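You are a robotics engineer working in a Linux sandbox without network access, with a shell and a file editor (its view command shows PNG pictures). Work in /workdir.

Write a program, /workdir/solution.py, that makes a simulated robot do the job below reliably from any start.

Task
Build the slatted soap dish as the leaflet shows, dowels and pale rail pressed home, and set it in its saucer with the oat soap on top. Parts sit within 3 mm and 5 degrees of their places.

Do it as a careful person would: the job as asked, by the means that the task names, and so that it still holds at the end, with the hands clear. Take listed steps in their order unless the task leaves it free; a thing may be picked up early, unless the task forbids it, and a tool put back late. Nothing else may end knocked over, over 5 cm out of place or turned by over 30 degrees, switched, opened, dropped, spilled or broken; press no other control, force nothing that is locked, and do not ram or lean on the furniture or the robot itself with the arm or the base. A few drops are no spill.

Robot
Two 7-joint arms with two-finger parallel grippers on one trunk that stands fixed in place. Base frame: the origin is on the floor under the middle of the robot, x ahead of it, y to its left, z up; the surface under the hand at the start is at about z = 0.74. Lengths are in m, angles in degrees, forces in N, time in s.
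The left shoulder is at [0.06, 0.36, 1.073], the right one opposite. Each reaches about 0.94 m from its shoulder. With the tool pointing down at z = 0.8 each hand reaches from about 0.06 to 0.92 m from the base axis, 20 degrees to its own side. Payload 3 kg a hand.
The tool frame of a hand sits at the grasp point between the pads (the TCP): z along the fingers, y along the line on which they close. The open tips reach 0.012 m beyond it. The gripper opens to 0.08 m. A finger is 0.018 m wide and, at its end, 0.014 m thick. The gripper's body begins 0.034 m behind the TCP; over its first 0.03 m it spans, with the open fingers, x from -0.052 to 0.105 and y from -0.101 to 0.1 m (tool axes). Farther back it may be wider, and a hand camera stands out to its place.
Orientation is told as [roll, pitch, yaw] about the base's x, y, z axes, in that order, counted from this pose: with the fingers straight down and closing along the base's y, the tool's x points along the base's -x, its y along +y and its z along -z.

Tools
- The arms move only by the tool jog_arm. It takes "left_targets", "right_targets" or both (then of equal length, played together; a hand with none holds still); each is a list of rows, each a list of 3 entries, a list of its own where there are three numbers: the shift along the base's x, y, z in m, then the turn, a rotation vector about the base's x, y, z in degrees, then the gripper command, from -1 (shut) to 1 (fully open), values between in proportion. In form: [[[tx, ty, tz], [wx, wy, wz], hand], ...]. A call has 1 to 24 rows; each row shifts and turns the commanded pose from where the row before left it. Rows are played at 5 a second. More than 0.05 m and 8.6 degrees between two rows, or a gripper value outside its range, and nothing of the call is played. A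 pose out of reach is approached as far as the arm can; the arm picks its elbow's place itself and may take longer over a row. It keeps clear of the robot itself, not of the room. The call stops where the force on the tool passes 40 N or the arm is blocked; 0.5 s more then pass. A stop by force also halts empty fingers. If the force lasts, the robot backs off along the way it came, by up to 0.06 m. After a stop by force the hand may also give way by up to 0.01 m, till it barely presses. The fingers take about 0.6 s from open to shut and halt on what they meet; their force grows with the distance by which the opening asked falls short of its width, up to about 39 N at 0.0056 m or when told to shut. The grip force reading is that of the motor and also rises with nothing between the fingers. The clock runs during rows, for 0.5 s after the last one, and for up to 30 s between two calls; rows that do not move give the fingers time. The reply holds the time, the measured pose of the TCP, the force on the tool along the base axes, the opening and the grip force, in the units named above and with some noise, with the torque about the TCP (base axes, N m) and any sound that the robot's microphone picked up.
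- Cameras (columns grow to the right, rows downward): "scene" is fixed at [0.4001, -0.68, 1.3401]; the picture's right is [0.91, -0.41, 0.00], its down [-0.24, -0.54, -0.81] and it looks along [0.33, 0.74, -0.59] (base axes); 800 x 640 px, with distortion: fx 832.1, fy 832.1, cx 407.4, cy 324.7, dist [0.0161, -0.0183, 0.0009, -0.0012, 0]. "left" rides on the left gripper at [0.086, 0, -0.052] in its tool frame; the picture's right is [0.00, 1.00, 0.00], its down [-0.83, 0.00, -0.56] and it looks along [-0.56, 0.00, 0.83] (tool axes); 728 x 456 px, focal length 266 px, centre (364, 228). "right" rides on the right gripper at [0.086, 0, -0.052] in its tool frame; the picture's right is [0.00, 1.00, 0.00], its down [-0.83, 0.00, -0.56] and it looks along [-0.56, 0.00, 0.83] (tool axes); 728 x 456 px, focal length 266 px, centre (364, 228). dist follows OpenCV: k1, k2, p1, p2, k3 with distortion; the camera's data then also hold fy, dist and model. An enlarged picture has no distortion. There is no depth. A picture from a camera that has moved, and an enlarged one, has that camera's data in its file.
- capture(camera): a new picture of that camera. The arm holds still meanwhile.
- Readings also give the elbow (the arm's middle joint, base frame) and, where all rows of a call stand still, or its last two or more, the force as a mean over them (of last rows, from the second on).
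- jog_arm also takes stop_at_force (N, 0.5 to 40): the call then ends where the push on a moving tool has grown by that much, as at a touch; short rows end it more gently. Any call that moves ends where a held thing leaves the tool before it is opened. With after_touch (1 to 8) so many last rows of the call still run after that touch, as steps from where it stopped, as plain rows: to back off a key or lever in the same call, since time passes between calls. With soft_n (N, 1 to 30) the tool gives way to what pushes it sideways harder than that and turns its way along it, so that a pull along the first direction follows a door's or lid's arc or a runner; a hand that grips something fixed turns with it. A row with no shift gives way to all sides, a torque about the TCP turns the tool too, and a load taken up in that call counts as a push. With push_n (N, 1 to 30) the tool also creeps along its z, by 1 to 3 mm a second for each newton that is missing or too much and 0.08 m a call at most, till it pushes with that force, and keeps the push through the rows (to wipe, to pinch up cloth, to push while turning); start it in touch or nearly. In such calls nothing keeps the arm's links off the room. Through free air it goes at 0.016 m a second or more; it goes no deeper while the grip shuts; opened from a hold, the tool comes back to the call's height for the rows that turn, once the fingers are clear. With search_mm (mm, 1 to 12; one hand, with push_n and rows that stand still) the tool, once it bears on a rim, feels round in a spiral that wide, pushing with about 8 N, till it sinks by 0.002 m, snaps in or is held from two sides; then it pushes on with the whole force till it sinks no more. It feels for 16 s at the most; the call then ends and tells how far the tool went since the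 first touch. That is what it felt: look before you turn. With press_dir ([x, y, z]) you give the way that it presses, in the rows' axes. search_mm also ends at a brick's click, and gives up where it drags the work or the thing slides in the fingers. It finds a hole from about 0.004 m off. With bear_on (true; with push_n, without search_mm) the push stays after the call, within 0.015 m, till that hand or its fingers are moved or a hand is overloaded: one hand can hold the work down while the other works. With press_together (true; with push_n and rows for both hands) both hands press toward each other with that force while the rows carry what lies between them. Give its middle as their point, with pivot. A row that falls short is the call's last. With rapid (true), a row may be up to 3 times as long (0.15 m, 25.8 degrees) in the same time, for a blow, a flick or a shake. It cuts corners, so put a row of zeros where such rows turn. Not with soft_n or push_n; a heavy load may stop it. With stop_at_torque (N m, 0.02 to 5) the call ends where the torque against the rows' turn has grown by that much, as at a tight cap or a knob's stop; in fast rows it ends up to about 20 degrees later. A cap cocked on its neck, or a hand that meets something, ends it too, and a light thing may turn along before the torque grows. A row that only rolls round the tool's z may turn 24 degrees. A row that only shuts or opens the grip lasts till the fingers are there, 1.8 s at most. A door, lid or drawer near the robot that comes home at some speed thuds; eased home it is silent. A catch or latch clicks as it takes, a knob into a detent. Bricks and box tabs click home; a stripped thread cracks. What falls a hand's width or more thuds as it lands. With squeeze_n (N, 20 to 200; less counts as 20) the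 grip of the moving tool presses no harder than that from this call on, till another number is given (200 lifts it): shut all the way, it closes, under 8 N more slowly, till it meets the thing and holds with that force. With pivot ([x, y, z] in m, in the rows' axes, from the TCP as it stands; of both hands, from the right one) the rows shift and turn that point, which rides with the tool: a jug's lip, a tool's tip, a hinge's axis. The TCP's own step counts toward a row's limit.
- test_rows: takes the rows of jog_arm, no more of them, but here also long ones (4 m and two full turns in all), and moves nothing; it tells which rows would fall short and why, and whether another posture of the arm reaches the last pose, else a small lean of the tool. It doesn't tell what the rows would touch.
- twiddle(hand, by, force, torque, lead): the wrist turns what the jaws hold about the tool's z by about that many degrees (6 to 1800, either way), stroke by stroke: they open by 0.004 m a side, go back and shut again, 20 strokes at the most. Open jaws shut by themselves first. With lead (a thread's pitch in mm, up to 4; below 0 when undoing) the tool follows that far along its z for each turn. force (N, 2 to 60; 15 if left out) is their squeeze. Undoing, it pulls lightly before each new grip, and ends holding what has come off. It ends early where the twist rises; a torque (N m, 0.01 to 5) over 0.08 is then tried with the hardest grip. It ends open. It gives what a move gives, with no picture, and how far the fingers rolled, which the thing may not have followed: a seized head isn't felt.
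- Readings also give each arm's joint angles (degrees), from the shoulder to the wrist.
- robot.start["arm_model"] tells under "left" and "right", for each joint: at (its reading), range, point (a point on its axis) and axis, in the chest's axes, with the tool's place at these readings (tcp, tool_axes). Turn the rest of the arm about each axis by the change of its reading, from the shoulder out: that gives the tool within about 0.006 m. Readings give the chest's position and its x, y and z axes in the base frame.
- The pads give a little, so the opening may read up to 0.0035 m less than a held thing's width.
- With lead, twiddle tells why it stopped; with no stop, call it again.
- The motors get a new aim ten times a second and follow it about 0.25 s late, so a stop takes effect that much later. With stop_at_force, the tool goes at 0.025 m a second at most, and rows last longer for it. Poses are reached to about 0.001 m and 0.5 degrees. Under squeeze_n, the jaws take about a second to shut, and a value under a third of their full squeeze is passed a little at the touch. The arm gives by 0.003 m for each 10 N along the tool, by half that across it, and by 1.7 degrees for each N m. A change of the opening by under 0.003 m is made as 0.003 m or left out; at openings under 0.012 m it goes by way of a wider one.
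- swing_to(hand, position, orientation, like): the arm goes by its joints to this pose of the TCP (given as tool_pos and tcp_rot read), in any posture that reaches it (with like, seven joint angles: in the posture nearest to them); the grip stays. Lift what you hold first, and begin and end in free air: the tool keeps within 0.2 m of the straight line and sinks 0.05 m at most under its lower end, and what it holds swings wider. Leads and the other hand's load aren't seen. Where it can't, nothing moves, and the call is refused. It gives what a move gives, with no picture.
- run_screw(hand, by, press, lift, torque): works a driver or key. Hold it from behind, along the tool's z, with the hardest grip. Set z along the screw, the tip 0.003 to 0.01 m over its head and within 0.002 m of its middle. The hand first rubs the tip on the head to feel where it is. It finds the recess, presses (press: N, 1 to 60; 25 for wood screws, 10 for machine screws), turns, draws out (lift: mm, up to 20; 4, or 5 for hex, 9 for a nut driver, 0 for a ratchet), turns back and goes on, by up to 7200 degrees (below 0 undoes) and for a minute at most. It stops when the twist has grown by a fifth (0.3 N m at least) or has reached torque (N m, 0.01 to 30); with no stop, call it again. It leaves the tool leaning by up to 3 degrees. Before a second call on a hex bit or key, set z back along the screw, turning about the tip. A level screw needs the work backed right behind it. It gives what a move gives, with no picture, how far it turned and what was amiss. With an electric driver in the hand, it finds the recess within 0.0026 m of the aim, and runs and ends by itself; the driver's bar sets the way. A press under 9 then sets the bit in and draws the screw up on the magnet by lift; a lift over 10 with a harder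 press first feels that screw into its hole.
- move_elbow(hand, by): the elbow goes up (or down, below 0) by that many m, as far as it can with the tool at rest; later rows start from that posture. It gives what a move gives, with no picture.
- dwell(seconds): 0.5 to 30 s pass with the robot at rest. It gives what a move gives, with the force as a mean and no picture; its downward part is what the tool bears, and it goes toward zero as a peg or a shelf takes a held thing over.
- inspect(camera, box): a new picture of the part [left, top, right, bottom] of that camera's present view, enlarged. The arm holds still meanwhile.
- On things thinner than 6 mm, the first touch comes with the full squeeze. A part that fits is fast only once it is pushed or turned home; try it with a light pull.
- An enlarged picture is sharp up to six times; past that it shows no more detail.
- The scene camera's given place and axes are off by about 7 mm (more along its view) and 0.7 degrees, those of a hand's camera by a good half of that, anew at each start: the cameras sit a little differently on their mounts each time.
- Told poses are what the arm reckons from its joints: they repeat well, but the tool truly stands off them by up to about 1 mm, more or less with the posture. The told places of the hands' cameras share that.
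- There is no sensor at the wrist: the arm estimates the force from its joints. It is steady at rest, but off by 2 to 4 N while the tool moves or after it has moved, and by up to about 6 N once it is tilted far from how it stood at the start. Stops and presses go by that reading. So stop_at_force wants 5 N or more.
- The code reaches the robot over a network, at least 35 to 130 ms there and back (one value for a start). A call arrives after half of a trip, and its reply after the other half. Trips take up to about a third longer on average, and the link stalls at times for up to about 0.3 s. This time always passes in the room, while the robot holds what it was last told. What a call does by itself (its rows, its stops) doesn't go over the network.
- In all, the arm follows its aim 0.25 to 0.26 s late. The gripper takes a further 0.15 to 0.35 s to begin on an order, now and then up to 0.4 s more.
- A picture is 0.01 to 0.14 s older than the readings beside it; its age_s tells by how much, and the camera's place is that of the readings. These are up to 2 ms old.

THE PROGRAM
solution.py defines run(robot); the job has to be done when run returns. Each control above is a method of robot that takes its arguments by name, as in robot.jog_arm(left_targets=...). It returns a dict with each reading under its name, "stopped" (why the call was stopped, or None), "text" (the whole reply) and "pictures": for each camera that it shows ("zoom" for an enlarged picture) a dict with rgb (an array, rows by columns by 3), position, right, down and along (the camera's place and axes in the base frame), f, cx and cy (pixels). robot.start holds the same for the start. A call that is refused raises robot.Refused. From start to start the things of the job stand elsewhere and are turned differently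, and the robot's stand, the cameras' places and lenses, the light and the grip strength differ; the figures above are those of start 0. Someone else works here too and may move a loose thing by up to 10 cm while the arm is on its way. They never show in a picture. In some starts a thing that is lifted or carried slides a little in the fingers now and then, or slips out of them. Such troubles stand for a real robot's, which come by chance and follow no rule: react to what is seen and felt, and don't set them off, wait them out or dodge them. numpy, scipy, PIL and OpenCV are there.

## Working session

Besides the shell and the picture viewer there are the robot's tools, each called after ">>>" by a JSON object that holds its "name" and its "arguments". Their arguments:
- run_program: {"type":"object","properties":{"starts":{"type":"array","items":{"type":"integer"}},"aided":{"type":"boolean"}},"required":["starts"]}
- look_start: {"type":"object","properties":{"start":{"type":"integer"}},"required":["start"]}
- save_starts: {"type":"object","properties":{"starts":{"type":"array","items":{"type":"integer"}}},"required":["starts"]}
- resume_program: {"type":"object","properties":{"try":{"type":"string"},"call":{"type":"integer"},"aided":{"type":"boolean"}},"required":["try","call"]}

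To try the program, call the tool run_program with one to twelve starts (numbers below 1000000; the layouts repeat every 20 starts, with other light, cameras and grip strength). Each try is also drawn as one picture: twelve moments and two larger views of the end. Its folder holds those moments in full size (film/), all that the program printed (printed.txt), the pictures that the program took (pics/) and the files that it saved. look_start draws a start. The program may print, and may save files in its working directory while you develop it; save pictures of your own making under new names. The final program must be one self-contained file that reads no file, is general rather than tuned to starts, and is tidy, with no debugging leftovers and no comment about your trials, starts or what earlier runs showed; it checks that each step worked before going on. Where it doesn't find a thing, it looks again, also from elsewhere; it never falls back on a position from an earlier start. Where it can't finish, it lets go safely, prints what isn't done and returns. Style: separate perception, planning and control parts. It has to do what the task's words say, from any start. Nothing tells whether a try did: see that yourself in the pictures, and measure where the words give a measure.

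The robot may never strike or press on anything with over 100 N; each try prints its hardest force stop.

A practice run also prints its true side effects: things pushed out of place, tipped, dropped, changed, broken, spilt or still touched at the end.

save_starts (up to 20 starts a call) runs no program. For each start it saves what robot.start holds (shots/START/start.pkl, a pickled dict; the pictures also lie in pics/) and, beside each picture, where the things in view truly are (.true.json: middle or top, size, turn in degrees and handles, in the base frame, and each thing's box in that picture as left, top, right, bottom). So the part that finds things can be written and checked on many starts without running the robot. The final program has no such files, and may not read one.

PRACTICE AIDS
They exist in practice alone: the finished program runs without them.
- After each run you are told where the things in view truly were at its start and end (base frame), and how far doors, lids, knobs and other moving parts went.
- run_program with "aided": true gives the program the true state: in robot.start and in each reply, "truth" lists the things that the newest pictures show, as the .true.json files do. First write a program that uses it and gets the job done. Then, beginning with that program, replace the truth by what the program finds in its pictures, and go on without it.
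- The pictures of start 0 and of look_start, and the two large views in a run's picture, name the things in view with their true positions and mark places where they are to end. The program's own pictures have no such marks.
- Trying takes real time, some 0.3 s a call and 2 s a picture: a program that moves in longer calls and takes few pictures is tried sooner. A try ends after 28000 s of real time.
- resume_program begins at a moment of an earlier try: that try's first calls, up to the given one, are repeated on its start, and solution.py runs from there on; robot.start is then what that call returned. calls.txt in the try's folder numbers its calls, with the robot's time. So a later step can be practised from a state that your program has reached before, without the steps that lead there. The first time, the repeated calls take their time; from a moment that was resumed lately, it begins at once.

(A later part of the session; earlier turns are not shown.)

```bash
cd /workdir && cat src/c_find.py
```

```text
# ======================================================================================
# Perception: finding the parts, the leaflet and the clutter on the table
# ======================================================================================

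CELL = 0.002
MAP = np.mgrid[0.26:0.90:CELL, -0.62:0.46:CELL].transpose(1, 2, 0)


def at_height(cells, height):
    return np.dstack([cells, np.full(cells.shape[:2], TABLE + height)])


def seen_at(view, image, points):
    """The image's values where a grid of points appears in the view; NaN where it is not seen."""
    pixels = view.project(points)
    return np.where(view.inside(pixels) & (sample(view.blind, pixels) == 0), sample(image, pixels), np.nan)


def mean_of_seen(layers):
    return (np.nansum(layers, axis=0) / np.maximum(np.isfinite(layers).sum(axis=0), 1)).astype(np.float32)


def footprints(views, colour, heights):
    """How well each cell of the map shows the colour at all of these heights."""
    return mean_of_seen([np.min([seen_at(view, view.likeness(colour), at_height(MAP, height))
                                 for height in heights], axis=0) for view in views])


def find_table(views):
    """For each cell of the map, how far it lies inside the table's near and left edges."""
    plain = footprints(views, "table", [0.0]) > 0.5
    near = int(np.argmax(plain[:, :int(0.7 / CELL)].mean(axis=1) > 0.5))
    left = np.flatnonzero(plain[near:near + int(0.08 / CELL)].mean(axis=0) > 0.6).max(initial=0)
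    return np.minimum(MAP[..., 0] - MAP[near, 0, 0], MAP[0, left, 1] - MAP[..., 1])


def rectangles(image, length, width, allowed):
    """The best few places (score, x, y, yaw) for a bright rectangle with a dark band around it."""
    band = 0.010
    span = int(np.hypot(length / 2 + band, width / 2 + band) / CELL) + 1
    x, y = np.mgrid[-span:span + 1, -span:span + 1] * CELL
    best, best_yaw = np.full(image.shape, -1.0, np.float32), np.zeros(image.shape)
    for yaw in range(-90, 90, 4):
        c, s = np.cos(np.radians(yaw)), np.sin(np.radians(yaw))
        outside = np.maximum(np.abs(c * x + s * y) - length / 2, np.abs(c * y - s * x) - width / 2)
        inner, ring = outside < -0.001, (outside > 0.003) & (outside < band)
        score = cv2.filter2D(image, -1, (inner / inner.sum() - ring / ring.sum()).astype(np.float32))
        best_yaw[score > best] = yaw
        best = np.maximum(best, score)
    best[~allowed] = -1.0
    for _ in range(3):
        cell = np.unravel_index(best.argmax(), best.shape)
        yield float(best[cell]), *MAP[cell], best_yaw[cell]
        best[np.linalg.norm(MAP - MAP[cell], axis=-1) < length / 2] = -1.0


def candidates(views, colour, size, table, floor=0.0):
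    """Rough poses at which a box of this colour and size may lie, the likeliest first."""
    image = footprints(views, colour, (floor + 0.15 * size[2], floor + size[2])) * (table > 0)
    allowed = (table > 0.005) & (MAP[..., 1] > MAP[0, 0, 1] + 0.1)
    return [shift(x, y, TABLE + floor + size[2] / 2) @ turn(z=yaw)
            for score, x, y, yaw in rectangles(image, size[0], size[1], allowed) if score > 0.2]


def resting_ways(thing):
    """How a thing may rest: the size of its box as it stands, and its poses in that box."""
    if thing.name == "dowel":
        width = 2 * DOWEL_RADIUS
        return [((DOWEL_LENGTH, width, width), [turn(y=-90)]), ((width, width, DOWEL_LENGTH), [np.eye(4)])]
    ways = [(SIZES[thing.name], HALF_TURNS if thing.fitted else HALF_TURNS[:1])]
    if "pale rail" in thing.fitted:
        ways.append((RAIL[[0, 2, 1]], [turn(x=90), turn(x=-90)]))
    return ways


def slid(pose, values):
    """The pose shifted along the table and turned about the vertical."""
    return nudged(pose, [values[0], values[1], 0.0, 0.0, 0.0, values[2]])


def locate(views, thing, guess, others, slack=0.003, may_tilt=False):
    """Fit a thing that rests near the guessed pose. Gives its pose and the fit."""
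    def pose(values):
        return nudged(slid(guess, values), [0, 0, *values[3:6], 0]) if may_tilt else slid(guess, values)

    fit = fit_outlines(views, lambda values, view: thing.pieces(pose(values)),
                       [slack, slack, 700 * slack] + may_tilt * [slack, 8.0, 8.0],
                       [1.5 * slack] + may_tilt * [slack, 0.003] + [0.002, 0.001], others)
    return pose(fit.values), fit


def search(views, thing, table, others, likely=()):
    """Look for a thing at the likely poses, on the table and on top of other things. Gives its pose, or None."""
    def taken(pose):
        core = apply(pose, SOLIDS[thing.name].skin / 2)
        return any(solid.gap(apply(inverse(own), core)).min() < -0.002 for solid, own in others
                   if SOLIDS["saucer"] not in (solid, SOLIDS[thing.name]))

    found, score = None, 0.45
    for floor, may_tilt in ((0.0, False), (0.004, True), (0.013, True), (0.024, True)):
        guesses = list(likely) if floor < 0.01 else []
        for size, ways in resting_ways(thing):
            guesses += [pose @ way for pose in candidates(views, SOLIDS[thing.name].colour, size, table, floor)
                        for way in ways]
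        for guess in guesses:
            pose, fit = locate(views, thing, guess, others, 0.005, may_tilt)
            value = fit.quality * min(1.0, fit.seen.sum()) - 0.08 * may_tilt
            if value > score and not taken(pose):
                found, score = pose, value
        if score > 0.72:
            break
    return found


def locate_in_hand(view, thing, held, others):
    """Fit a held thing, which may have slid or tipped between the fingers. Gives its pose in the tool."""
    def attempt(guess, prior, reach):
        def pose(values):
            return shift(*values[:3]) @ turn(*values[3:6]) @ guess

        fit = fit_outlines([view], lambda values, _: thing.pieces(view.tool @ pose(values)), prior,
                           (reach, 0.0012, 0.0007), others)
        return pose(fit.values), fit

    firm = attempt(held, [0.0008, 0.0008, 0.0003, 0.1, 0.4, 0.3], 0.003)
    if firm[1].quality > 0.93:
        return firm
    loose = max((attempt(turn(y=tip) @ shift(z=sag) @ held, [0.001, 0.001, 0.004, 0.2, 4.0, 0.3], 0.005)
                 for sag in (0, 0.007, 0.014) for tip in (0, -8, 8, -16, 16)), key=lambda result: result[1].quality)
    return loose if loose[1].quality > firm[1].quality + 0.06 else firm


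def calibrate(views, things, shift_spread, turn_spread):
    """Fit how the camera sits on its hand, together with the poses of the things in its views."""
    start = views[0].mount.copy()

    def poses(values):
        return [slid(thing.pose, values[6 + 3 * index:]) for index, thing in enumerate(things)]

    fit = fit_outlines(views, lambda values, _: [(SOLIDS[t.name], pose) for t, pose in zip(things, poses(values))],
                       [shift_spread] * 3 + [turn_spread] * 3 + [0.004, 0.004, 2.0] * len(things),
                       (max(2 * shift_spread, 0.005), 0.004, 0.002, 0.001), mount=lambda values: start + values[:6])
    for view in views:
        view.mount = start + fit.values[:6]
    return fit


def dowels_in_block(views, block):
    """The dowels that stand in the block's slots."""
    standing = [Thing("dowel", block.pose @ slot_seat(slot)) for slot in range(len(BLOCK_SLOTS))]
    found = []
    for dowel in standing:
        others = block.pieces() + [other.pieces()[0] for other in standing if other is not dowel]
        pose, fit = locate(views, dowel, dowel.pose, others, 0.0015)
        if fit.quality > 0.35:
            found.append(Thing("dowel", pose))
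    return found


def dowel_leans(view, frame, others):
    """For each dowel of the frame, how far its top stands off along and across the rail."""
    def model(values, _):
        return [(SOLIDS["dowel"], frame.pose @ shift(x + values[3 * hole]) @ turn(*values[3 * hole + 1:][:2])
                 @ shift(z=RAIL_SPACING / 2)) for hole, x in enumerate(HOLES)]

    fit = fit_outlines([view], model, [0.0005, 1.5, 1.5] * len(HOLES), (0.005, 0.002, 0.001),
                       frame.pieces()[:1] + others)
    tops = np.array([place(inverse(frame.pose) @ pose @ shift(z=DOWEL_LENGTH / 2))
                     for _, pose in model(fit.values, view)])
    return tops[:, :2] - np.outer(HOLES, [1, 0]), fit


def pale_gaps(view, frame, others):
    """How far the pale rail stands proud of its seat over the first and the last dowel."""
    solid, seat = frame.fitted["pale rail"]

    def model(values, _):
        return [(solid, frame.pose @ seat @ shift(values[0], 0, values[1]) @ turn(y=values[2]))]

    fit = fit_outlines([view], model, [0.001, 0.004, 3.0], (0.008, 0.003, 0.001), frame.pieces()[:-1] + others)
    return fit.values[1] - np.radians(fit.values[2]) * HOLES[[0, -1]], fit


def leaflet_points(foot, yaw, lean, across, up):
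    """A grid on the leaning leaflet whose lower edge crosses y = 0 at x = foot."""
    grid = np.stack(np.meshgrid(up, across, [0.0], indexing="ij"), axis=-1)[:, :, 0]
    return apply(shift(foot, 0, TABLE) @ turn(z=yaw) @ turn(y=-lean), grid)


def find_leaflet(views, known):
    """The foot and the yaw of the plane on which the views agree about the leaflet's teal drawings."""
    inks = [cv2.GaussianBlur(view.likeness("teal") * (1 - view.silhouette(known, 2)), (0, 0), 1.5) for view in views]

    def agreement(guess):
        points = leaflet_points(*guess, np.arange(-0.45, 0.35, 0.008), np.arange(0.03, 0.30, 0.008))
        layers = np.array([seen_at(view, ink, points) for view, ink in zip(views, inks)])
        count, mean = np.isfinite(layers).sum(axis=0), mean_of_seen(layers)
        return float((mean ** 3 * (count > 1)).sum())

    rough = np.array(max(itertools.product(np.arange(0.64, 0.95, 0.015), range(-15, 16, 5), [55.0]), key=agreement))
    simplex = np.vstack([rough, rough + np.diag([0.01, 3.0, 3.0])])
    return minimize(lambda guess: -agreement(guess), rough, method="Nelder-Mead",
                    options={"initial_simplex": simplex, "maxfev": 120}).x


def find_clutter(views, known, table, foot, yaw):
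    """Points on whatever else stands on the table, taken to rise steeply from its footprint's edge."""
    bare = mean_of_seen([seen_at(view, np.maximum(view.likeness("table"), view.silhouette(known, 2)),
                                 at_height(MAP, 0.004)) for view in views])
    before_leaflet = (MAP - [foot, 0]) @ turn(z=yaw)[:2, 0] < 0
    covered = ndimage.binary_opening((bare < 0.3) & (table > 0.008) & before_leaflet, iterations=2)
    inset = ndimage.distance_transform_edt(ndimage.binary_fill_holes(covered))[::2, ::2] * CELL
    tops = TABLE + np.minimum(0.025 + 3.5 * inset, 0.08)
    return np.column_stack([MAP[::2, ::2][inset > 0], tops[inset > 0]])
```

```bash
cd /workdir && cat src/d_plan.py src/e_control.py
```

```text
# ======================================================================================
# Planning: reach, clearance, grasps, free spots and routes
# ======================================================================================

SHOULDER = np.array([0.06, 0.36])
WRIST_RANGE = (-190.0, 100.0)
REACH = 0.785
LEAST_ROOM = 0.003

# The hand as boxes (lower and upper corner, tool frame), drawn out backwards along its approach.
BODY = [((-0.022, -0.102, -0.4), (0.022, 0.102, -0.034)),
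        ((-0.032, -0.104, -0.4), (0.032, 0.104, -0.050)),
        ((-0.053, -0.025, -0.4), (0.0, 0.025, -0.042)),
        ((0.0, -0.016, -0.4), (0.118, 0.016, -0.046)),
        ((-0.055, -0.055, -0.4), (0.055, 0.055, -0.100))]
FINGER_STEPS = [(0.015, FINGERTIP), (0.022, -0.006), (0.028, -0.021)]    # thickness, up to this z


@dataclass
class Grasp:
    """The tool's pose in a thing's frame, the width it grips and the opening it comes with."""
    tool: np.ndarray
    width: float
    opening: float


def grasps_across(width, height, places=(0.0,), spare=0.014):
    return [Grasp(down(x, 0, height, yaw), width, width + spare) for x in places for yaw in (0, 180)]


def moved_grasps(poses, grasps):
    return [Grasp(pose @ grasp.tool, grasp.width, grasp.opening) for pose in poses for grasp in grasps]


DOWEL_GRASPS = grasps_across(2 * DOWEL_RADIUS, 0.024)
FALLEN_GRASPS = moved_grasps([turn(y=90) @ half for half in HALF_TURNS],      # the camera at the short end
                             grasps_across(2 * DOWEL_RADIUS, 0.009, (0.026, 0.017))[1::2])
RAIL_GRASPS = grasps_across(RAIL[1], 0.008)
RAIL_END_GRASPS = grasps_across(RAIL[1], 0.008, (0.0, -0.025, 0.025, -0.045, 0.045))
SOAP_GRASPS = grasps_across(SOAP[1], 0.0115, spare=0.012)
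UPRIGHT_GRASPS = moved_grasps(DISH_TURNS, grasps_across(RAIL[1], RAIL_SPACING + 0.0075)[:1])
LEDGE_GRASPS = moved_grasps([way @ turn(x=90) for way in DISH_TURNS],
                            grasps_across(RAIL[2], DOWEL_RADIUS + 0.0015 + FINGERTIP))


def grasps_for(thing):
    """The grasps by which a thing, as far as it is built, can be moved about."""
    if "pale rail" in thing.fitted:
        return UPRIGHT_GRASPS + LEDGE_GRASPS
    if thing.fitted:
        return moved_grasps([dowel_seat(min(thing.fitted, key=lambda hole: abs(HOLES[hole])))], DOWEL_GRASPS)
    return {"soap": SOAP_GRASPS, "dowel": FALLEN_GRASPS}.get(thing.name, RAIL_END_GRASPS)


class Scene:
    """What is known to be on the table."""

    def __init__(self, table, things, fixtures):
        self.table, self.things, self.fixtures = table, things, fixtures

    def named(self, name):
        return [thing for thing in self.things if thing.name == name]

    def pieces(self, *without):
        return [piece for thing in self.things if thing not in without for piece in thing.pieces()]

    def obstacles(self, *without):
        return np.vstack([self.fixtures] + [thing.skin() for thing in self.things if thing not in without])

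    def inset(self, points):
        """How far the outermost of the points lies inside the table's edges."""
        cells = np.clip(np.round((points[:, :2] - MAP[0, 0]) / CELL).astype(int), 0, np.array(MAP.shape[:2]) - 1)
        return self.table[cells[:, 0], cells[:, 1]].min()


def yaw_of(tool):
    return heading(tool[:3, 1]) - 90


def from_shoulder(sign, position):
    return position[:2] - SHOULDER * [1, sign]


def wrist_angle(sign, tool):
    """Roughly the last joint's angle for this pose of the left (sign 1) or right (-1) hand."""
    return wrap(sign * (yaw_of(tool) - heading(from_shoulder(sign, place(tool)))) + 45) - 45


def strain(sign, tool):
    """From 0 for an easy pose to 1 at the limits of the arm's reach or wrist."""
    middle, half = np.mean(WRIST_RANGE), np.ptp(WRIST_RANGE) / 2
    stretch = (np.linalg.norm(from_shoulder(sign, place(tool))) - 0.5) / (REACH - 0.5)
    return max(abs(stretch), abs(wrist_angle(sign, tool) - middle) / half)


def hand_boxes(opening, load=None):
    """The hand's boxes. A load is given by its points in the tool frame, and is left room to sag."""
    boxes = BODY + [((-0.01, low, -0.4), (0.01, low + thickness, z)) for thickness, z in FINGER_STEPS
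                    for low in (opening / 2, -opening / 2 - thickness)]
    return np.array(boxes if load is None else boxes + [(load.min(axis=0), load.max(axis=0) + [0, 0, 0.015])])


def clearance(tool, boxes, obstacles):
    """The least distance between the hand's boxes and the obstacle points, 0.05 at the most."""
    local = apply(inverse(tool), obstacles)
    near = ((local > boxes[:, 0].min(axis=0) - 0.05) & (local < boxes[:, 1].max(axis=0) + 0.05)).all(axis=1)
    gaps = np.maximum(boxes[:, :1] - local[near], local[near] - boxes[:, 1:]).clip(0)
    return float(np.sqrt((gaps ** 2).sum(axis=-1).min(initial=0.05 ** 2)))


def merit(sign, tools, opening, obstacles):
    """How well these tool poses suit a hand: higher is better, and None if one is not possible."""
    boxes, effort = hand_boxes(opening), max(strain(sign, tool) for tool in tools)
    if effort > 1 or any(tool[2, 2] > -0.6 or tool[2, 3] + (boxes * tool[2, :3]).min(axis=1).sum(axis=1).min()
                         < TABLE + 0.0005 for tool in tools):
        return None
    room = min(clearance(tool, boxes, obstacles) for tool in tools)
    return None if room < LEAST_ROOM else min(room, 0.015) / 0.015 - effort ** 4


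def best(options):
    """Of (merit, choice) pairs, the choice with the highest merit; None if none is possible."""
    possible = [option for option in options if option[0] is not None]
    return max(possible, key=lambda option: option[0])[1] if possible else None


def plan_carry(pose, grasps, goals, obstacles, signs=(1, -1)):
    """The (sign, grasp) with which a hand best takes a thing from its pose to one of the goals."""
    def rate(sign, grasp, goal):
        value = merit(sign, [pose @ grasp.tool, goal @ grasp.tool], grasp.opening, obstacles)
        twist = abs(wrist_angle(sign, pose @ grasp.tool) - wrist_angle(sign, goal @ grasp.tool))
        return None if value is None else value - twist / 600 - 10 * abs(grasp.tool[0, 3])

    return best((rate(sign, grasp, goal), (sign, grasp)) for sign in signs for grasp in grasps for goal in goals)


def fingertips_on(thing):
    """Tool poses, upright and leaning, that have the shut fingertips on the middle of a thing's top."""
    top = [*place(thing.pose)[:2], thing.skin()[:, 2].max()]
    for yaw, lean in itertools.product(range(0, 360, 30), ((0, 0), (25, 0), (-25, 0), (0, 25), (0, -25))):
        tool = down(0, 0, 0, yaw) @ turn(*lean)
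        tips = apply(tool, box_corners((-0.009, 0.009), (-0.014, 0.014), (FINGERTIP,)))
        yield shift(*top - tips[tips[:, 2] < tips[:, 2].min() + 1e-6].mean(axis=0)) @ tool


def plan_drag(scene, thing, grasps):
    """How fingertips on a hemmed-in thing draw it to where it can be gripped: sign, tool pose and shift."""
    obstacles = scene.obstacles(thing)
    others, rim = cKDTree(obstacles[:, :2]), thing.skin()[::3]
    least = min(0.015, others.query(rim[:, :2])[0].min()) - 0.002
    holds = [(sign, tool) for sign in (1, -1) for tool in fingertips_on(thing)
             if merit(sign, [tool], 0.0, obstacles) is not None]
    options = []
    for length, angle in itertools.product((0.04, 0.06, 0.09), range(0, 360, 30)):
        path = [shift(*turn(z=angle)[:3, 0] * length * share) for share in np.linspace(0, 1, 5)]
        ease = max((merit(sign, [path[-1] @ thing.pose @ grasp.tool], grasp.opening, obstacles) or -1)
                   for sign in (1, -1) for grasp in grasps)
        if ease > 0 and scene.inset(apply(path[-1], rim)) > 0.015 and all(
                others.query(apply(step, rim)[:, :2])[0].min() > least for step in path):
            options.append((ease - 5 * length, path))
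    for _, path in sorted(options, key=lambda option: -option[0]):
        rated = [(merit(sign, [step @ tool for step in path], 0.0, obstacles), sign, tool) for sign, tool in holds]
        hold = best((value and value - 3 * tool[2, 2], (sign, tool)) for value, sign, tool in rated)
        if hold:
            return *hold, path[-1]
    return None


def free_spots(scene, thing, resting, near):
    """Poses like the resting one on the open table, those nearest to a place and least turned first."""
    others = cKDTree(scene.obstacles(thing)[:, :2])
    moves = [(x, y, yaw) for x in np.arange(0.36, 0.74, 0.02) for y in np.arange(-0.36, 0.32, 0.02)
             for yaw in (0, -30, 30, -60, 60, 90)]
    moves.sort(key=lambda move: np.hypot(move[0] - near[0], move[1] - near[1]) + abs(move[2]) / 2000)
    outline_points = thing.skin(np.eye(4))[::7]
    for x, y, yaw in moves:
        pose = slid(resting, [x - resting[0, 3], y - resting[1, 3], yaw])
        points = apply(pose, outline_points)
        if scene.inset(points) > 0.02 and np.isinf(others.query(points[:, :2], distance_upper_bound=0.025)[0]).all():
            yield pose


def sweep(sign, start, goal, height):
    """Close-set poses, no lower than the height, from start to goal; the wrist turns the way it can."""
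    wrists = [wrist_angle(sign, tool) for tool in (start, goal)]
    leans = [turn(z=-yaw_of(tool)) @ shift(*-place(tool)) @ tool for tool in (start, goal)]
    swing = rotation_between(*leans)
    count = 3 * int(max(distance(start, goal) / 0.045, abs(np.diff(wrists)[0]) / 6, np.linalg.norm(swing) / 6) + 1)
    poses = []
    for share in np.linspace(0, 1, count + 1):
        position = (1 - share) * place(start) + share * place(goal)
        yaw = heading(from_shoulder(sign, position)) + sign * np.interp(share, [0, 1], wrists)
        poses.append(shift(*position[:2], max(position[2], height)) @ turn(z=yaw) @ turn(*share * swing) @ leans[0])
    return poses


def plan_route(sign, start, goal, boxes, obstacles, lowest):
    """Waypoints from above the start to above the goal, as low as leaves good room."""
    for height in np.arange(lowest, 1.1, 0.015):
        poses = sweep(sign, start, goal, height)
        if all(clearance(pose, boxes, obstacles) > 0.015 for pose in poses):
            break
    return poses[::3]


def parking(sign):
    return down(0.38, 0.5 * sign, 1.08, 0)


def survey_poses(sign, number):
    """Four poses from which a hand sees the whole work area; they vary from one survey to the next."""
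    middle = (-0.07, -0.02, -0.12)[number % 3]
    return [down(x, middle + sign * y, z, -sign * yaw) for x, y, z, yaw in
            ((0.42, 0.05, 1.06, 0), (0.40, 0.30, 1.06, 0), (0.55, 0.29, 1.04, 90), (0.60, 0.17, 1.04, 170))]


def poses_around(sign, position, height, wrists):
    """Tool poses above a place, at several angles of the wrist, within the hand's reach."""
    offset = from_shoulder(sign, position)
    spot = position[:2] - offset * max(0.0, 1 - (REACH - 0.03) / np.linalg.norm(offset))
    return [down(*spot, height, heading(offset) + sign * wrist) for wrist in wrists]


def meeting_pose(giver, thing):
    """The giver's tool pose for a handover: it leans the dish's face or a dowel's end toward the other hand."""
    yaw = -90 * giver if thing.name == "dowel" else 0
    return shift(0.48, 0.032 * giver, 0.929) @ turn(x=-45 * giver) @ down(0, 0, 0, yaw)


def taking_grasp(giver, dish_pose):
    """The other hand's grasp on the ledge of the lower rail of a dish that is held out to it."""
    facing = turn(x=45 * giver) @ FINGERS_DOWN
    return min(LEDGE_GRASPS, key=lambda grasp: np.linalg.norm(rotation_between(facing, dish_pose @ grasp.tool))
               + 100 * (dish_pose @ grasp.tool)[2, 3])


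def corner_gap(thing, pose):
    """How far a thing would stick out of its present shape if it stood at this other pose."""
    return cKDTree(thing.skin()).query(thing.skin(pose))[0].max()


def misfit(pose, goals):
    """The distance and the angle between a pose and the nearest of the goals."""
    return min(((distance(pose, goal), float(np.linalg.norm(rotation_between(pose, goal)))) for goal in goals),
               key=lambda errors: errors[0] + errors[1] / 1000)


# ======================================================================================
# Control: the two hands
# ======================================================================================

LIGHT_FORCE = 12.0
SAG = 0.00004       # outward yield of the arm for each newton of push


class Trouble(Exception):
    """A step did not work out; the job looks again and decides how to go on."""


class Hand:
    """One arm with its gripper and camera. It keeps track of its commanded pose and its load."""

    def __init__(self, robot, side):
        self.robot, self.side = robot, side
        self.sign = 1 if side == "left" else -1
        self.reading = robot.start
        self.aim = self.pose
        self.grip = 2 * self.opening / 0.08 - 1
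        self.mount, self.white = np.zeros(6), None
        self.load, self.held, self.grasp = None, None, None

    @property
    def pose(self):
        pose = shift(*self.reading[self.side + "_tool_pos"])
        pose[:3, :3] = Rotation.from_euler("xyz", self.reading[self.side + "_tcp_rot"], degrees=True).as_matrix()
        return pose @ FINGERS_DOWN

    @property
    def opening(self):
        return min(0.08, float(self.reading[self.side + "_opening"]))

    @property
    def lift(self):
        """The upward force on the tool."""
        return float(self.reading[self.side + "_ft_force"][2])

    def boxes(self):
        return hand_boxes(self.opening, self.load.skin(self.held) if self.load else None)

    def command(self, control, **arguments):
        try:
            self.reading = control(**arguments)
        except self.robot.Refused as refusal:
            raise Trouble(f"a move of the {self.side} hand was refused: {refusal}") from refusal
        if self.load:
            self.load.pose = self.pose @ self.held
        return self.reading

    def play(self, rows, **options):
        return self.command(self.robot.jog_arm, **{self.side + "_targets": rows}, **options)

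    def still(self, count):
        return [[[0.0, 0.0, 0.0], [0.0, 0.0, 0.0], self.grip]] * count

    def rows(self, waypoints, speed):
        """Rows from the commanded pose through the waypoints, easing in and out."""
        rows = []
        for index, (start, end) in enumerate(zip([self.aim] + waypoints, waypoints)):
            step, swing = place(end) - place(start), rotation_between(start, end)
            need = max(np.linalg.norm(step) / (speed / 5), np.linalg.norm(swing) / min(8.0, 60 * speed))
            first, last = [0.5] * (index == 0), [0.5] * (index == len(waypoints) - 1)
            shares = first + [1.0] * int(np.ceil(max(need - sum(first + last), 1e-9 * (not first + last)))) + last
            rows += [[(step * share / sum(shares)).tolist(), (swing * share / sum(shares)).tolist(), self.grip]
                     for share in shares]
        return rows

    def move(self, *waypoints, speed=0.22, settle=1, touching=False, **options):
        """Go through the waypoints. In free air, the pose reached becomes the commanded one."""
        rows = self.rows(list(waypoints), speed) + self.still(settle)
        for first in range(0, len(rows), 24):
            reply = self.play(rows[first:first + 24], **options)
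            if reply["stopped"] or "out of reach" in reply["text"]:
                self.rest()
                self.check_load()
                raise Trouble(f"the {self.side} hand stopped short: {reply['stopped'] or 'out of reach'}")
        self.aim = waypoints[-1] if touching or not settle else self.pose
        self.check_load()

    def approach(self, goal, settle=1):
        """Go to a pose close to things, slowly and stopping at a touch."""
        self.move(goal, speed=0.05, settle=settle, stop_at_force=9)

    def check_load(self):
        if self.load and not self.holds():
            name, self.load = self.load.name, None
            raise Trouble(f"the {name} slipped out of the {self.side} hand")

    def rest(self):
        self.play(self.still(3))
        self.aim = self.pose

    def raise_elbow(self):
        """Bring the elbow back up. Left to itself it drifts aside until a shoulder joint is at its end."""
        if abs(self.reading[self.side + "_joint angles"][2]) > 20:
            self.command(self.robot.move_elbow, hand=self.side, by=0.3)
            self.aim = self.pose

    def open(self, opening):
        self.load = None
        grip = float(np.clip(2 * opening / 0.08 - 1, -1, 1))
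        if grip != self.grip:
            self.grip = grip
            self.play(self.still(1))

    def holds(self):
        return -0.004 < self.opening - self.grasp.width < 0.003

    def take(self, thing, grasp, squeeze=200):
        """Shut the fingers on a thing that lies between them."""
        self.grip, self.grasp = -1.0, grasp
        self.play(self.still(1), squeeze_n=squeeze)
        if not self.holds():
            self.rest()
        if not self.holds():
            self.open(grasp.opening)
            raise Trouble(f"the {self.side} hand missed the {thing.name}")
        self.load, self.held = thing, inverse(self.pose) @ thing.pose

    def align(self, goal):
        """Nudge the tool until it stands right over the goal, as its joints move in small jerks."""
        for _ in range(5):
            error = place(goal)[:2] - place(self.pose)[:2]
            if np.linalg.norm(error) < 0.00035:
                break
            self.move(nudged(self.aim, [*0.7 * error, 0.0, *rotation_between(self.pose, goal)]),
                      speed=0.02, settle=0, touching=True)

    def bear(self, goal, force, mouth=1.0):
        """Go straight down to the goal and on, until something snaps home or resists with this force.

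        While the tool is higher above the goal than the mouth, it pushes lightly only. The arm
        yields outward under load, which the strides make up for. Gives whether a snap was heard
        and how far above the goal the tool ended.
        """
        outward = from_shoulder(self.sign, place(goal))
        outward = outward / np.linalg.norm(outward)
        unloaded, push, allowed_for, snapped = self.lift, 0.0, 0.0, False
        for _ in range(40):
            error = place(goal) - place(self.pose)
            limit = np.interp(-error[2], [mouth - 0.003, mouth], [force, min(force, LIGHT_FORCE)])
            if push >= limit - 1 or error[2] > 0.006:
                break
            steer = 0.5 * error[:2] * (np.linalg.norm(error[:2]) > 0.0007) - SAG * (push - allowed_for) * outward
            depth = float(np.clip((limit - push) * 0.0004, 0.0008, 0.002))
            self.move(shift(*steer, -depth) @ self.aim, speed=0.02, settle=0, touching=True)
            allowed_for, push = push, self.lift - unloaded
            if "snap" in self.reading["text"] and not snapped:
                snapped, force, mouth = True, min(force, push + 6), 1.0
        return snapped, self.pose[2, 3] - goal[2, 3]

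    def ease(self):
        """Take the push off the tool where it stands."""
        self.move(shift(z=-0.0003) @ self.pose, speed=0.04)

    def press(self, goal, force, mouth=1.0):
        outcome = self.bear(goal, force, mouth)
        self.ease()
        return outcome

    def look(self, box=None):
        if box is None:
            picture = self.robot.capture(camera=self.side)["pictures"][self.side]
        else:
            picture = self.robot.inspect(camera=self.side, box=box)["pictures"]["zoom"]
        view = View(picture, self.pose, self.opening, self.mount, self.white)
        if self.white is None:
            self.white = view.white
        return view
```

```bash
cd /workdir && sed -n 1,320p src/f_job.py
```

```text
# ======================================================================================
# The job
# ======================================================================================

CLOSE_UP = [108, 120, 620, 440]
SAFE_HEIGHT = 0.85
PRESS_FORCE = 36.0
MOST_TRIES = 12


class Workplace:
    """Looking at the things on the table and handling them."""

    def __init__(self, robot):
        self.hands = {hand.sign: hand for hand in (Hand(robot, "left"), Hand(robot, "right"))}
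        self.scene, self.looks, self.tuned = None, 0, False
        self.frame = self.pale = self.soap = self.saucer = self.block = None

    # ---- moving about and looking

    def travel(self, hand, goal, alone=True):
        """Up, across and down to the goal, with the other hand out of the way."""
        other = self.hands[-hand.sign]
        if alone and distance(other.pose, parking(other.sign)) > 0.02:
            self.travel(other, parking(other.sign), alone=False)
        hand.raise_elbow()
        obstacles = self.scene.obstacles(hand.load) if self.scene else np.zeros((0, 3))
        level = plan_route(hand.sign, hand.aim, goal, hand.boxes(), obstacles, SAFE_HEIGHT if self.scene else 1.04)
        if distance(hand.aim, level[0]) > 0.002:
            hand.move(level[0], speed=0.12 if hand.load else 0.2, settle=0)
        if distance(level[-1], goal) > 0.002:
            hand.move(*level[1:], settle=0)
            hand.approach(goal, settle=2)
        else:
            hand.move(*level[1:-1], goal, settle=2)

    def look_from(self, hand, poses):
        views = []
        for pose in poses:
            self.travel(hand, pose)
            views.append(hand.look())
        return views

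    def look_at(self, poses):
        """A view from the one of these tool poses that best suits an empty hand."""
        obstacles = self.scene.obstacles()
        choice = best((merit(sign, [pose], 0.07, obstacles), (hand, pose))
                      for sign, hand in self.hands.items() if not hand.load for pose in poses)
        if choice is None:
            raise Trouble("no hand can get a good view")
        choice[0].open(0.07)
        return self.look_from(choice[0], [choice[1]])[0]

    def sight(self, thing, view):
        """Measure a resting thing in a view; a trouble if it is not where it was."""
        others = self.scene.pieces(thing)
        pose, fit = locate([view], thing, thing.pose, others)
        if fit.quality < 0.85:
            wider = locate([view], thing, thing.pose, others, 0.01)
            pose, fit = wider if wider[1].quality > fit.quality + 0.1 else (pose, fit)
        if fit.quality < 0.5 or fit.seen.sum() < 0.2:
            raise Trouble(f"the {thing.name} is not where it was")
        thing.pose = pose

    def sight_load(self, hand, view):
        """Measure how the hand's load lies between the fingers. Gives how far it has slid."""
        held, fit = locate_in_hand(view, hand.load, hand.held, self.scene.pieces(hand.load))
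        if fit.quality < 0.4:
            raise Trouble(f"the {hand.load.name} can't be made out in the {hand.side} hand")
        slide = distance(held, hand.held)
        hand.held, hand.load.pose = held, view.tool @ held
        return slide

    def survey(self):
        """Find the parts and what is in the way, and learn how the cameras sit on the hands."""
        views = {sign: self.look_from(hand, survey_poses(sign, self.looks)) for sign, hand in self.hands.items()}
        self.looks += 1
        every = views[1] + views[-1]
        table = find_table(every)
        things = []
        for name, size in SIZES.items():
            poses = candidates(every, SOLIDS[name].colour, size, table)
            if not poses:
                raise Trouble(f"the {name} is not to be seen")
            things.append(Thing(name, poses[0]))
        for sign, hand in self.hands.items():
            calibrate(views[sign], things, 0.006, 0.4)
            hand.mount = views[sign][0].mount
        for thing in things:
            thing.pose = search(every, thing, table, [])
            if thing.pose is None:
                raise Trouble(f"the {thing.name} is not to be seen")
        self.frame, self.pale, self.soap, self.saucer, self.block = things
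        things += dowels_in_block(every, self.block)
        known = [piece for thing in things for piece in thing.pieces()]
        foot, yaw, lean = find_leaflet(every, known)
        leaflet = leaflet_points(foot - 0.004, yaw, lean, np.arange(-0.5, 0.4, 0.008), np.arange(0, 0.34, 0.008))
        clutter = find_clutter(every, known, table, foot, yaw)
        self.scene = Scene(table, things, np.vstack([leaflet.reshape(-1, 3), clutter]))

    def tune_cameras(self):
        """Refine each camera's seat by turning it above the nearer rail."""
        for sign in (-1, 1):
            hand = self.hands[sign]
            rail = min((self.frame, self.pale), key=lambda rail: np.linalg.norm(from_shoulder(sign, place(rail.pose))))
            views = self.look_from(hand, poses_around(sign, place(rail.pose), 0.885, (-130, -40, 50)))
            if calibrate(views, [rail], 0.0015, 0.1).support[0] < 0.8:
                raise Trouble(f"the {rail.name} is not where it was")
            hand.mount = views[0].mount
        self.tuned = True

    def look_again(self):
        """Find every thing afresh that no hand holds."""
        self.looks += 1
        hand = min(self.hands.values(), key=lambda hand: (hand.load is not None, hand.sign * (-1) ** self.looks))
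        views = self.look_from(hand, survey_poses(hand.sign, self.looks))
        scene, loads = self.scene, [hand.load for hand in self.hands.values()]
        scene.things = [thing for thing in scene.things if thing.name != "dowel" or thing in loads]
        for thing, base, seats in ((self.block, None, []), (self.saucer, None, []), (self.pale, None, []),
                                   (self.frame, self.saucer, DISH_SEATS), (self.soap, self.frame, SOAP_SEATS)):
            if thing in scene.things and thing not in loads:
                likely = [laid_down(thing, thing.pose)] + [base.pose @ seat for seat in seats if thing is self.soap
                                                           or "pale rail" in thing.fitted]
                pose = search(views, thing, scene.table, scene.pieces(thing), likely)
                if pose is None:
                    raise Trouble(f"the {thing.name} is not to be seen")
                if corner_gap(thing, pose) > 0.003:
                    thing.pose = pose
        scene.things += dowels_in_block(views, self.block)
        for _ in range(len(HOLES) - len(self.frame.fitted) - len(scene.named("dowel"))):
            pose = search(views, Thing("dowel", None), scene.table, scene.pieces())
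            if pose is not None:
                scene.things.append(Thing("dowel", pose))

    # ---- handling

    def holder(self, name):
        return next((hand for hand in self.hands.values() if hand.load and hand.load.name == name), None)

    def pick(self, thing, sign, grasp):
        """Look at a thing from just above, then grip it."""
        hand = self.hands[sign]
        if hand.load:
            self.put_away(hand)
        hand.open(grasp.opening)
        self.travel(hand, thing.pose @ grasp.tool @ shift(z=-0.05))
        self.sight(thing, hand.look())
        tool = thing.pose @ grasp.tool
        hand.move(tool @ shift(z=-0.045), speed=0.06, settle=0)
        hand.approach(tool)
        hand.take(thing, grasp, squeeze=25 if thing is self.soap else 200)
        return hand

    def seat_for(self, hand, target, seats):
        """The seat on the target to which the hand best brings its load; None if it reaches none."""
        obstacles = self.scene.obstacles(hand.load)
        return best((merit(hand.sign, [target.pose @ seat @ inverse(hand.held)], hand.grasp.opening, obstacles), seat)
                    for seat in seats)

    def fetch(self, thing, grasps, target, seats):
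        """A hand that holds the thing in such a way that it can bring it to a seat on the target."""
        def plan(pose):
            return plan_carry(pose, grasps, [target.pose @ seat for seat in seats], self.scene.obstacles(thing))

        hand = self.holder(thing.name)
        if hand and self.seat_for(hand, target, seats) is not None:
            return hand
        if hand:
            self.put_away(hand, plan)
        elif not plan(thing.pose):
            self.move_aside(thing, plan)
        if not plan(thing.pose):
            raise Trouble(f"no hand can bring the {thing.name} to the {target.name}")
        return self.pick(thing, *plan(thing.pose))

    def bring(self, hand, target, seats, height, aside, box=None):
        """Bring the load to this height above one of its seats on the target. Gives the seat's tool pose.

        The hand stops twice beside the seat, where its camera sees both the load and the target.
        """
        def tool(rise=0.0, side=0.0):
            return shift(z=rise) @ target.pose @ seat @ inverse(hand.held) @ shift(y=side)

        seat = self.seat_for(hand, target, seats)
        if seat is None:
            raise Trouble(f"the {hand.side} hand can't bring the {hand.load.name} to the {target.name}")
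        obstacles = self.scene.obstacles(hand.load, target)
        side = max((aside, -aside, 0.0), key=lambda side: min(clearance(tool(height, side), hand.boxes(), obstacles),
                                                              0.02 if side else 0.005))
        self.travel(hand, tool(height + 0.03, side))
        rise = 0.03
        for _ in range(5):
            view = hand.look(box)
            steady = self.sight_load(hand, view) < 0.002
            self.sight(target, view)
            if steady and rise < 0.03:
                break
            rise = 0.005 if steady else 0.03
            hand.approach(tool(height + rise, side), settle=2)
        hand.approach(tool(height + 0.003))
        hand.align(tool())
        return tool()

    def let_go(self, hand):
        hand.open(hand.grasp.opening)
        hand.move(hand.aim @ shift(z=-0.045), speed=0.08)

    def set_down(self, hand, tool):
        """Lower the load until it bears on what is under it, and let go."""
        hand.approach(shift(z=0.003) @ tool)
        hand.align(tool)
        _, short = hand.press(tool, 5.0)
        if short > 0.003:
            raise Trouble(f"the {hand.load.name} came to rest on something")
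        self.let_go(hand)

    def put_at(self, hand, spot):
        self.travel(hand, shift(z=0.025) @ spot @ inverse(hand.held))
        self.sight_load(hand, hand.look())
        hand.move(shift(z=0.025) @ spot @ inverse(hand.held), speed=0.06, settle=0)
        thing = hand.load
        self.set_down(hand, spot @ inverse(hand.held))
        thing.pose = spot

    def put_away(self, hand, suits=lambda pose: True):
        """Stand a dowel back in the block, or set another load on a free spot that suits what is to come."""
        thing = hand.load
        if thing.name == "dowel" and upright(hand.held):
            seats = [slot_seat(slot) @ turn(z=yaw) for slot in range(len(BLOCK_SLOTS)) for yaw in range(0, 360, 15)
                     if all(distance(self.block.pose @ slot_seat(slot), dowel.pose) > 0.01
                            for dowel in self.scene.named("dowel") if dowel is not thing)]
            self.set_down(hand, self.bring(hand, self.block, seats, BLOCK[2] - SLOT_FLOOR, 0.0, CLOSE_UP))
            return
        obstacles = self.scene.obstacles(thing)
        for spot in free_spots(self.scene, thing, laid_down(thing, FINGERS_DOWN @ hand.held), (0.5, 0.0)):
            if merit(hand.sign, [spot @ inverse(hand.held)], hand.grasp.opening, obstacles) and suits(spot):
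                self.put_at(hand, spot)
                return
        raise Trouble(f"there is no room to put the {thing.name} down")

    def move_aside(self, thing, suits, near=None):
        """Carry a thing to the nearest free spot that suits what is to come."""
        grasps, obstacles = grasps_for(thing), self.scene.obstacles(thing)
        if not plan_carry(thing.pose, grasps, [thing.pose], obstacles):
            self.drag_clear(thing, grasps)
            if suits(thing.pose):
                return
        for spot in free_spots(self.scene, thing, laid_down(thing, thing.pose), near or place(thing.pose)):
            plan = plan_carry(thing.pose, grasps, [spot], obstacles)
            if plan and suits(spot):
                self.put_at(self.pick(thing, *plan), spot)
                return
        raise Trouble(f"there is no way to move the {thing.name}")

    def drag_clear(self, thing, grasps):
        """Draw a thing, with the fingertips on its top, away from what keeps the hand from gripping it."""
        plan = None if thing.fitted else plan_drag(self.scene, thing, grasps)
        if plan is None:
            raise Trouble(f"there is no way to get at the {thing.name}")
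        hand, (tool, way) = self.hands[plan[0]], plan[1:]
        if hand.load:
            self.put_away(hand)
        hand.open(0.06)
        self.travel(hand, shift(z=0.06) @ tool)
        planned_at = place(thing.pose)
        self.sight(thing, hand.look())
        tool = shift(*place(thing.pose) - planned_at) @ tool
        hand.open(0.0)
        hand.approach(shift(z=0.004) @ tool)
        hand.bear(tool, 7.0)
        hand.move(way @ hand.aim, speed=0.03, touching=True)
        hand.move(shift(z=0.06) @ hand.aim, speed=0.05, settle=2)
        hand.open(0.06)
        thing.pose = way @ thing.pose
        self.sight(thing, hand.look())

    def hand_over(self, giver):
        """Turn a load by a right angle: the giver tilts it halfway, and the other hand takes it from the side."""
        thing, taker = giver.load, self.hands[-giver.sign]
        if taker.load:
            self.put_away(taker)
        self.travel(giver, meeting_pose(giver.sign, thing))
        if thing.name == "dowel":
            grasp = DOWEL_GRASPS[0]
            thing.pose = thing.pose if giver.held[0, 2] < 0 else thing.pose @ turn(x=180)
        else:
            self.sight_load(giver, giver.look())
            grasp = taking_grasp(giver.sign, thing.pose)
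        taker.open(grasp.opening + 0.004)
        away = thing.pose @ grasp.tool @ shift(z=-0.12)
        try:
            self.travel(taker, away, alone=False)
            taker.move(away @ shift(z=0.085), speed=0.1, settle=2)
            view = taker.look()
            held, fit = locate_in_hand(view, thing, inverse(view.tool) @ thing.pose,
                                       finger_pieces(giver.pose, giver.opening))
            if fit.quality < 0.4:
                raise Trouble(f"the {thing.name} can't be made out for the handover")
            thing.pose = view.tool @ held
            taker.approach(thing.pose @ grasp.tool)
            taker.take(thing, grasp)
        except Trouble:
            taker.move(away, speed=0.08)
            raise
        giver.open(giver.grasp.opening)
        giver.move(giver.aim @ shift(z=-0.03), speed=0.06, settle=0)
        giver.move(giver.aim @ shift(z=-0.07))
        return taker


class Job(Workplace):
    """The steps of the job. Which one comes next follows from what has been seen and felt so far."""

    def __init__(self, robot):
        super().__init__(robot)
        self.arranged = False
        self.unsnapped = set()      # fitted pieces that have not been heard to snap home
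        self.pale_seat = None       # set once the dowels are seen to stand in line
```

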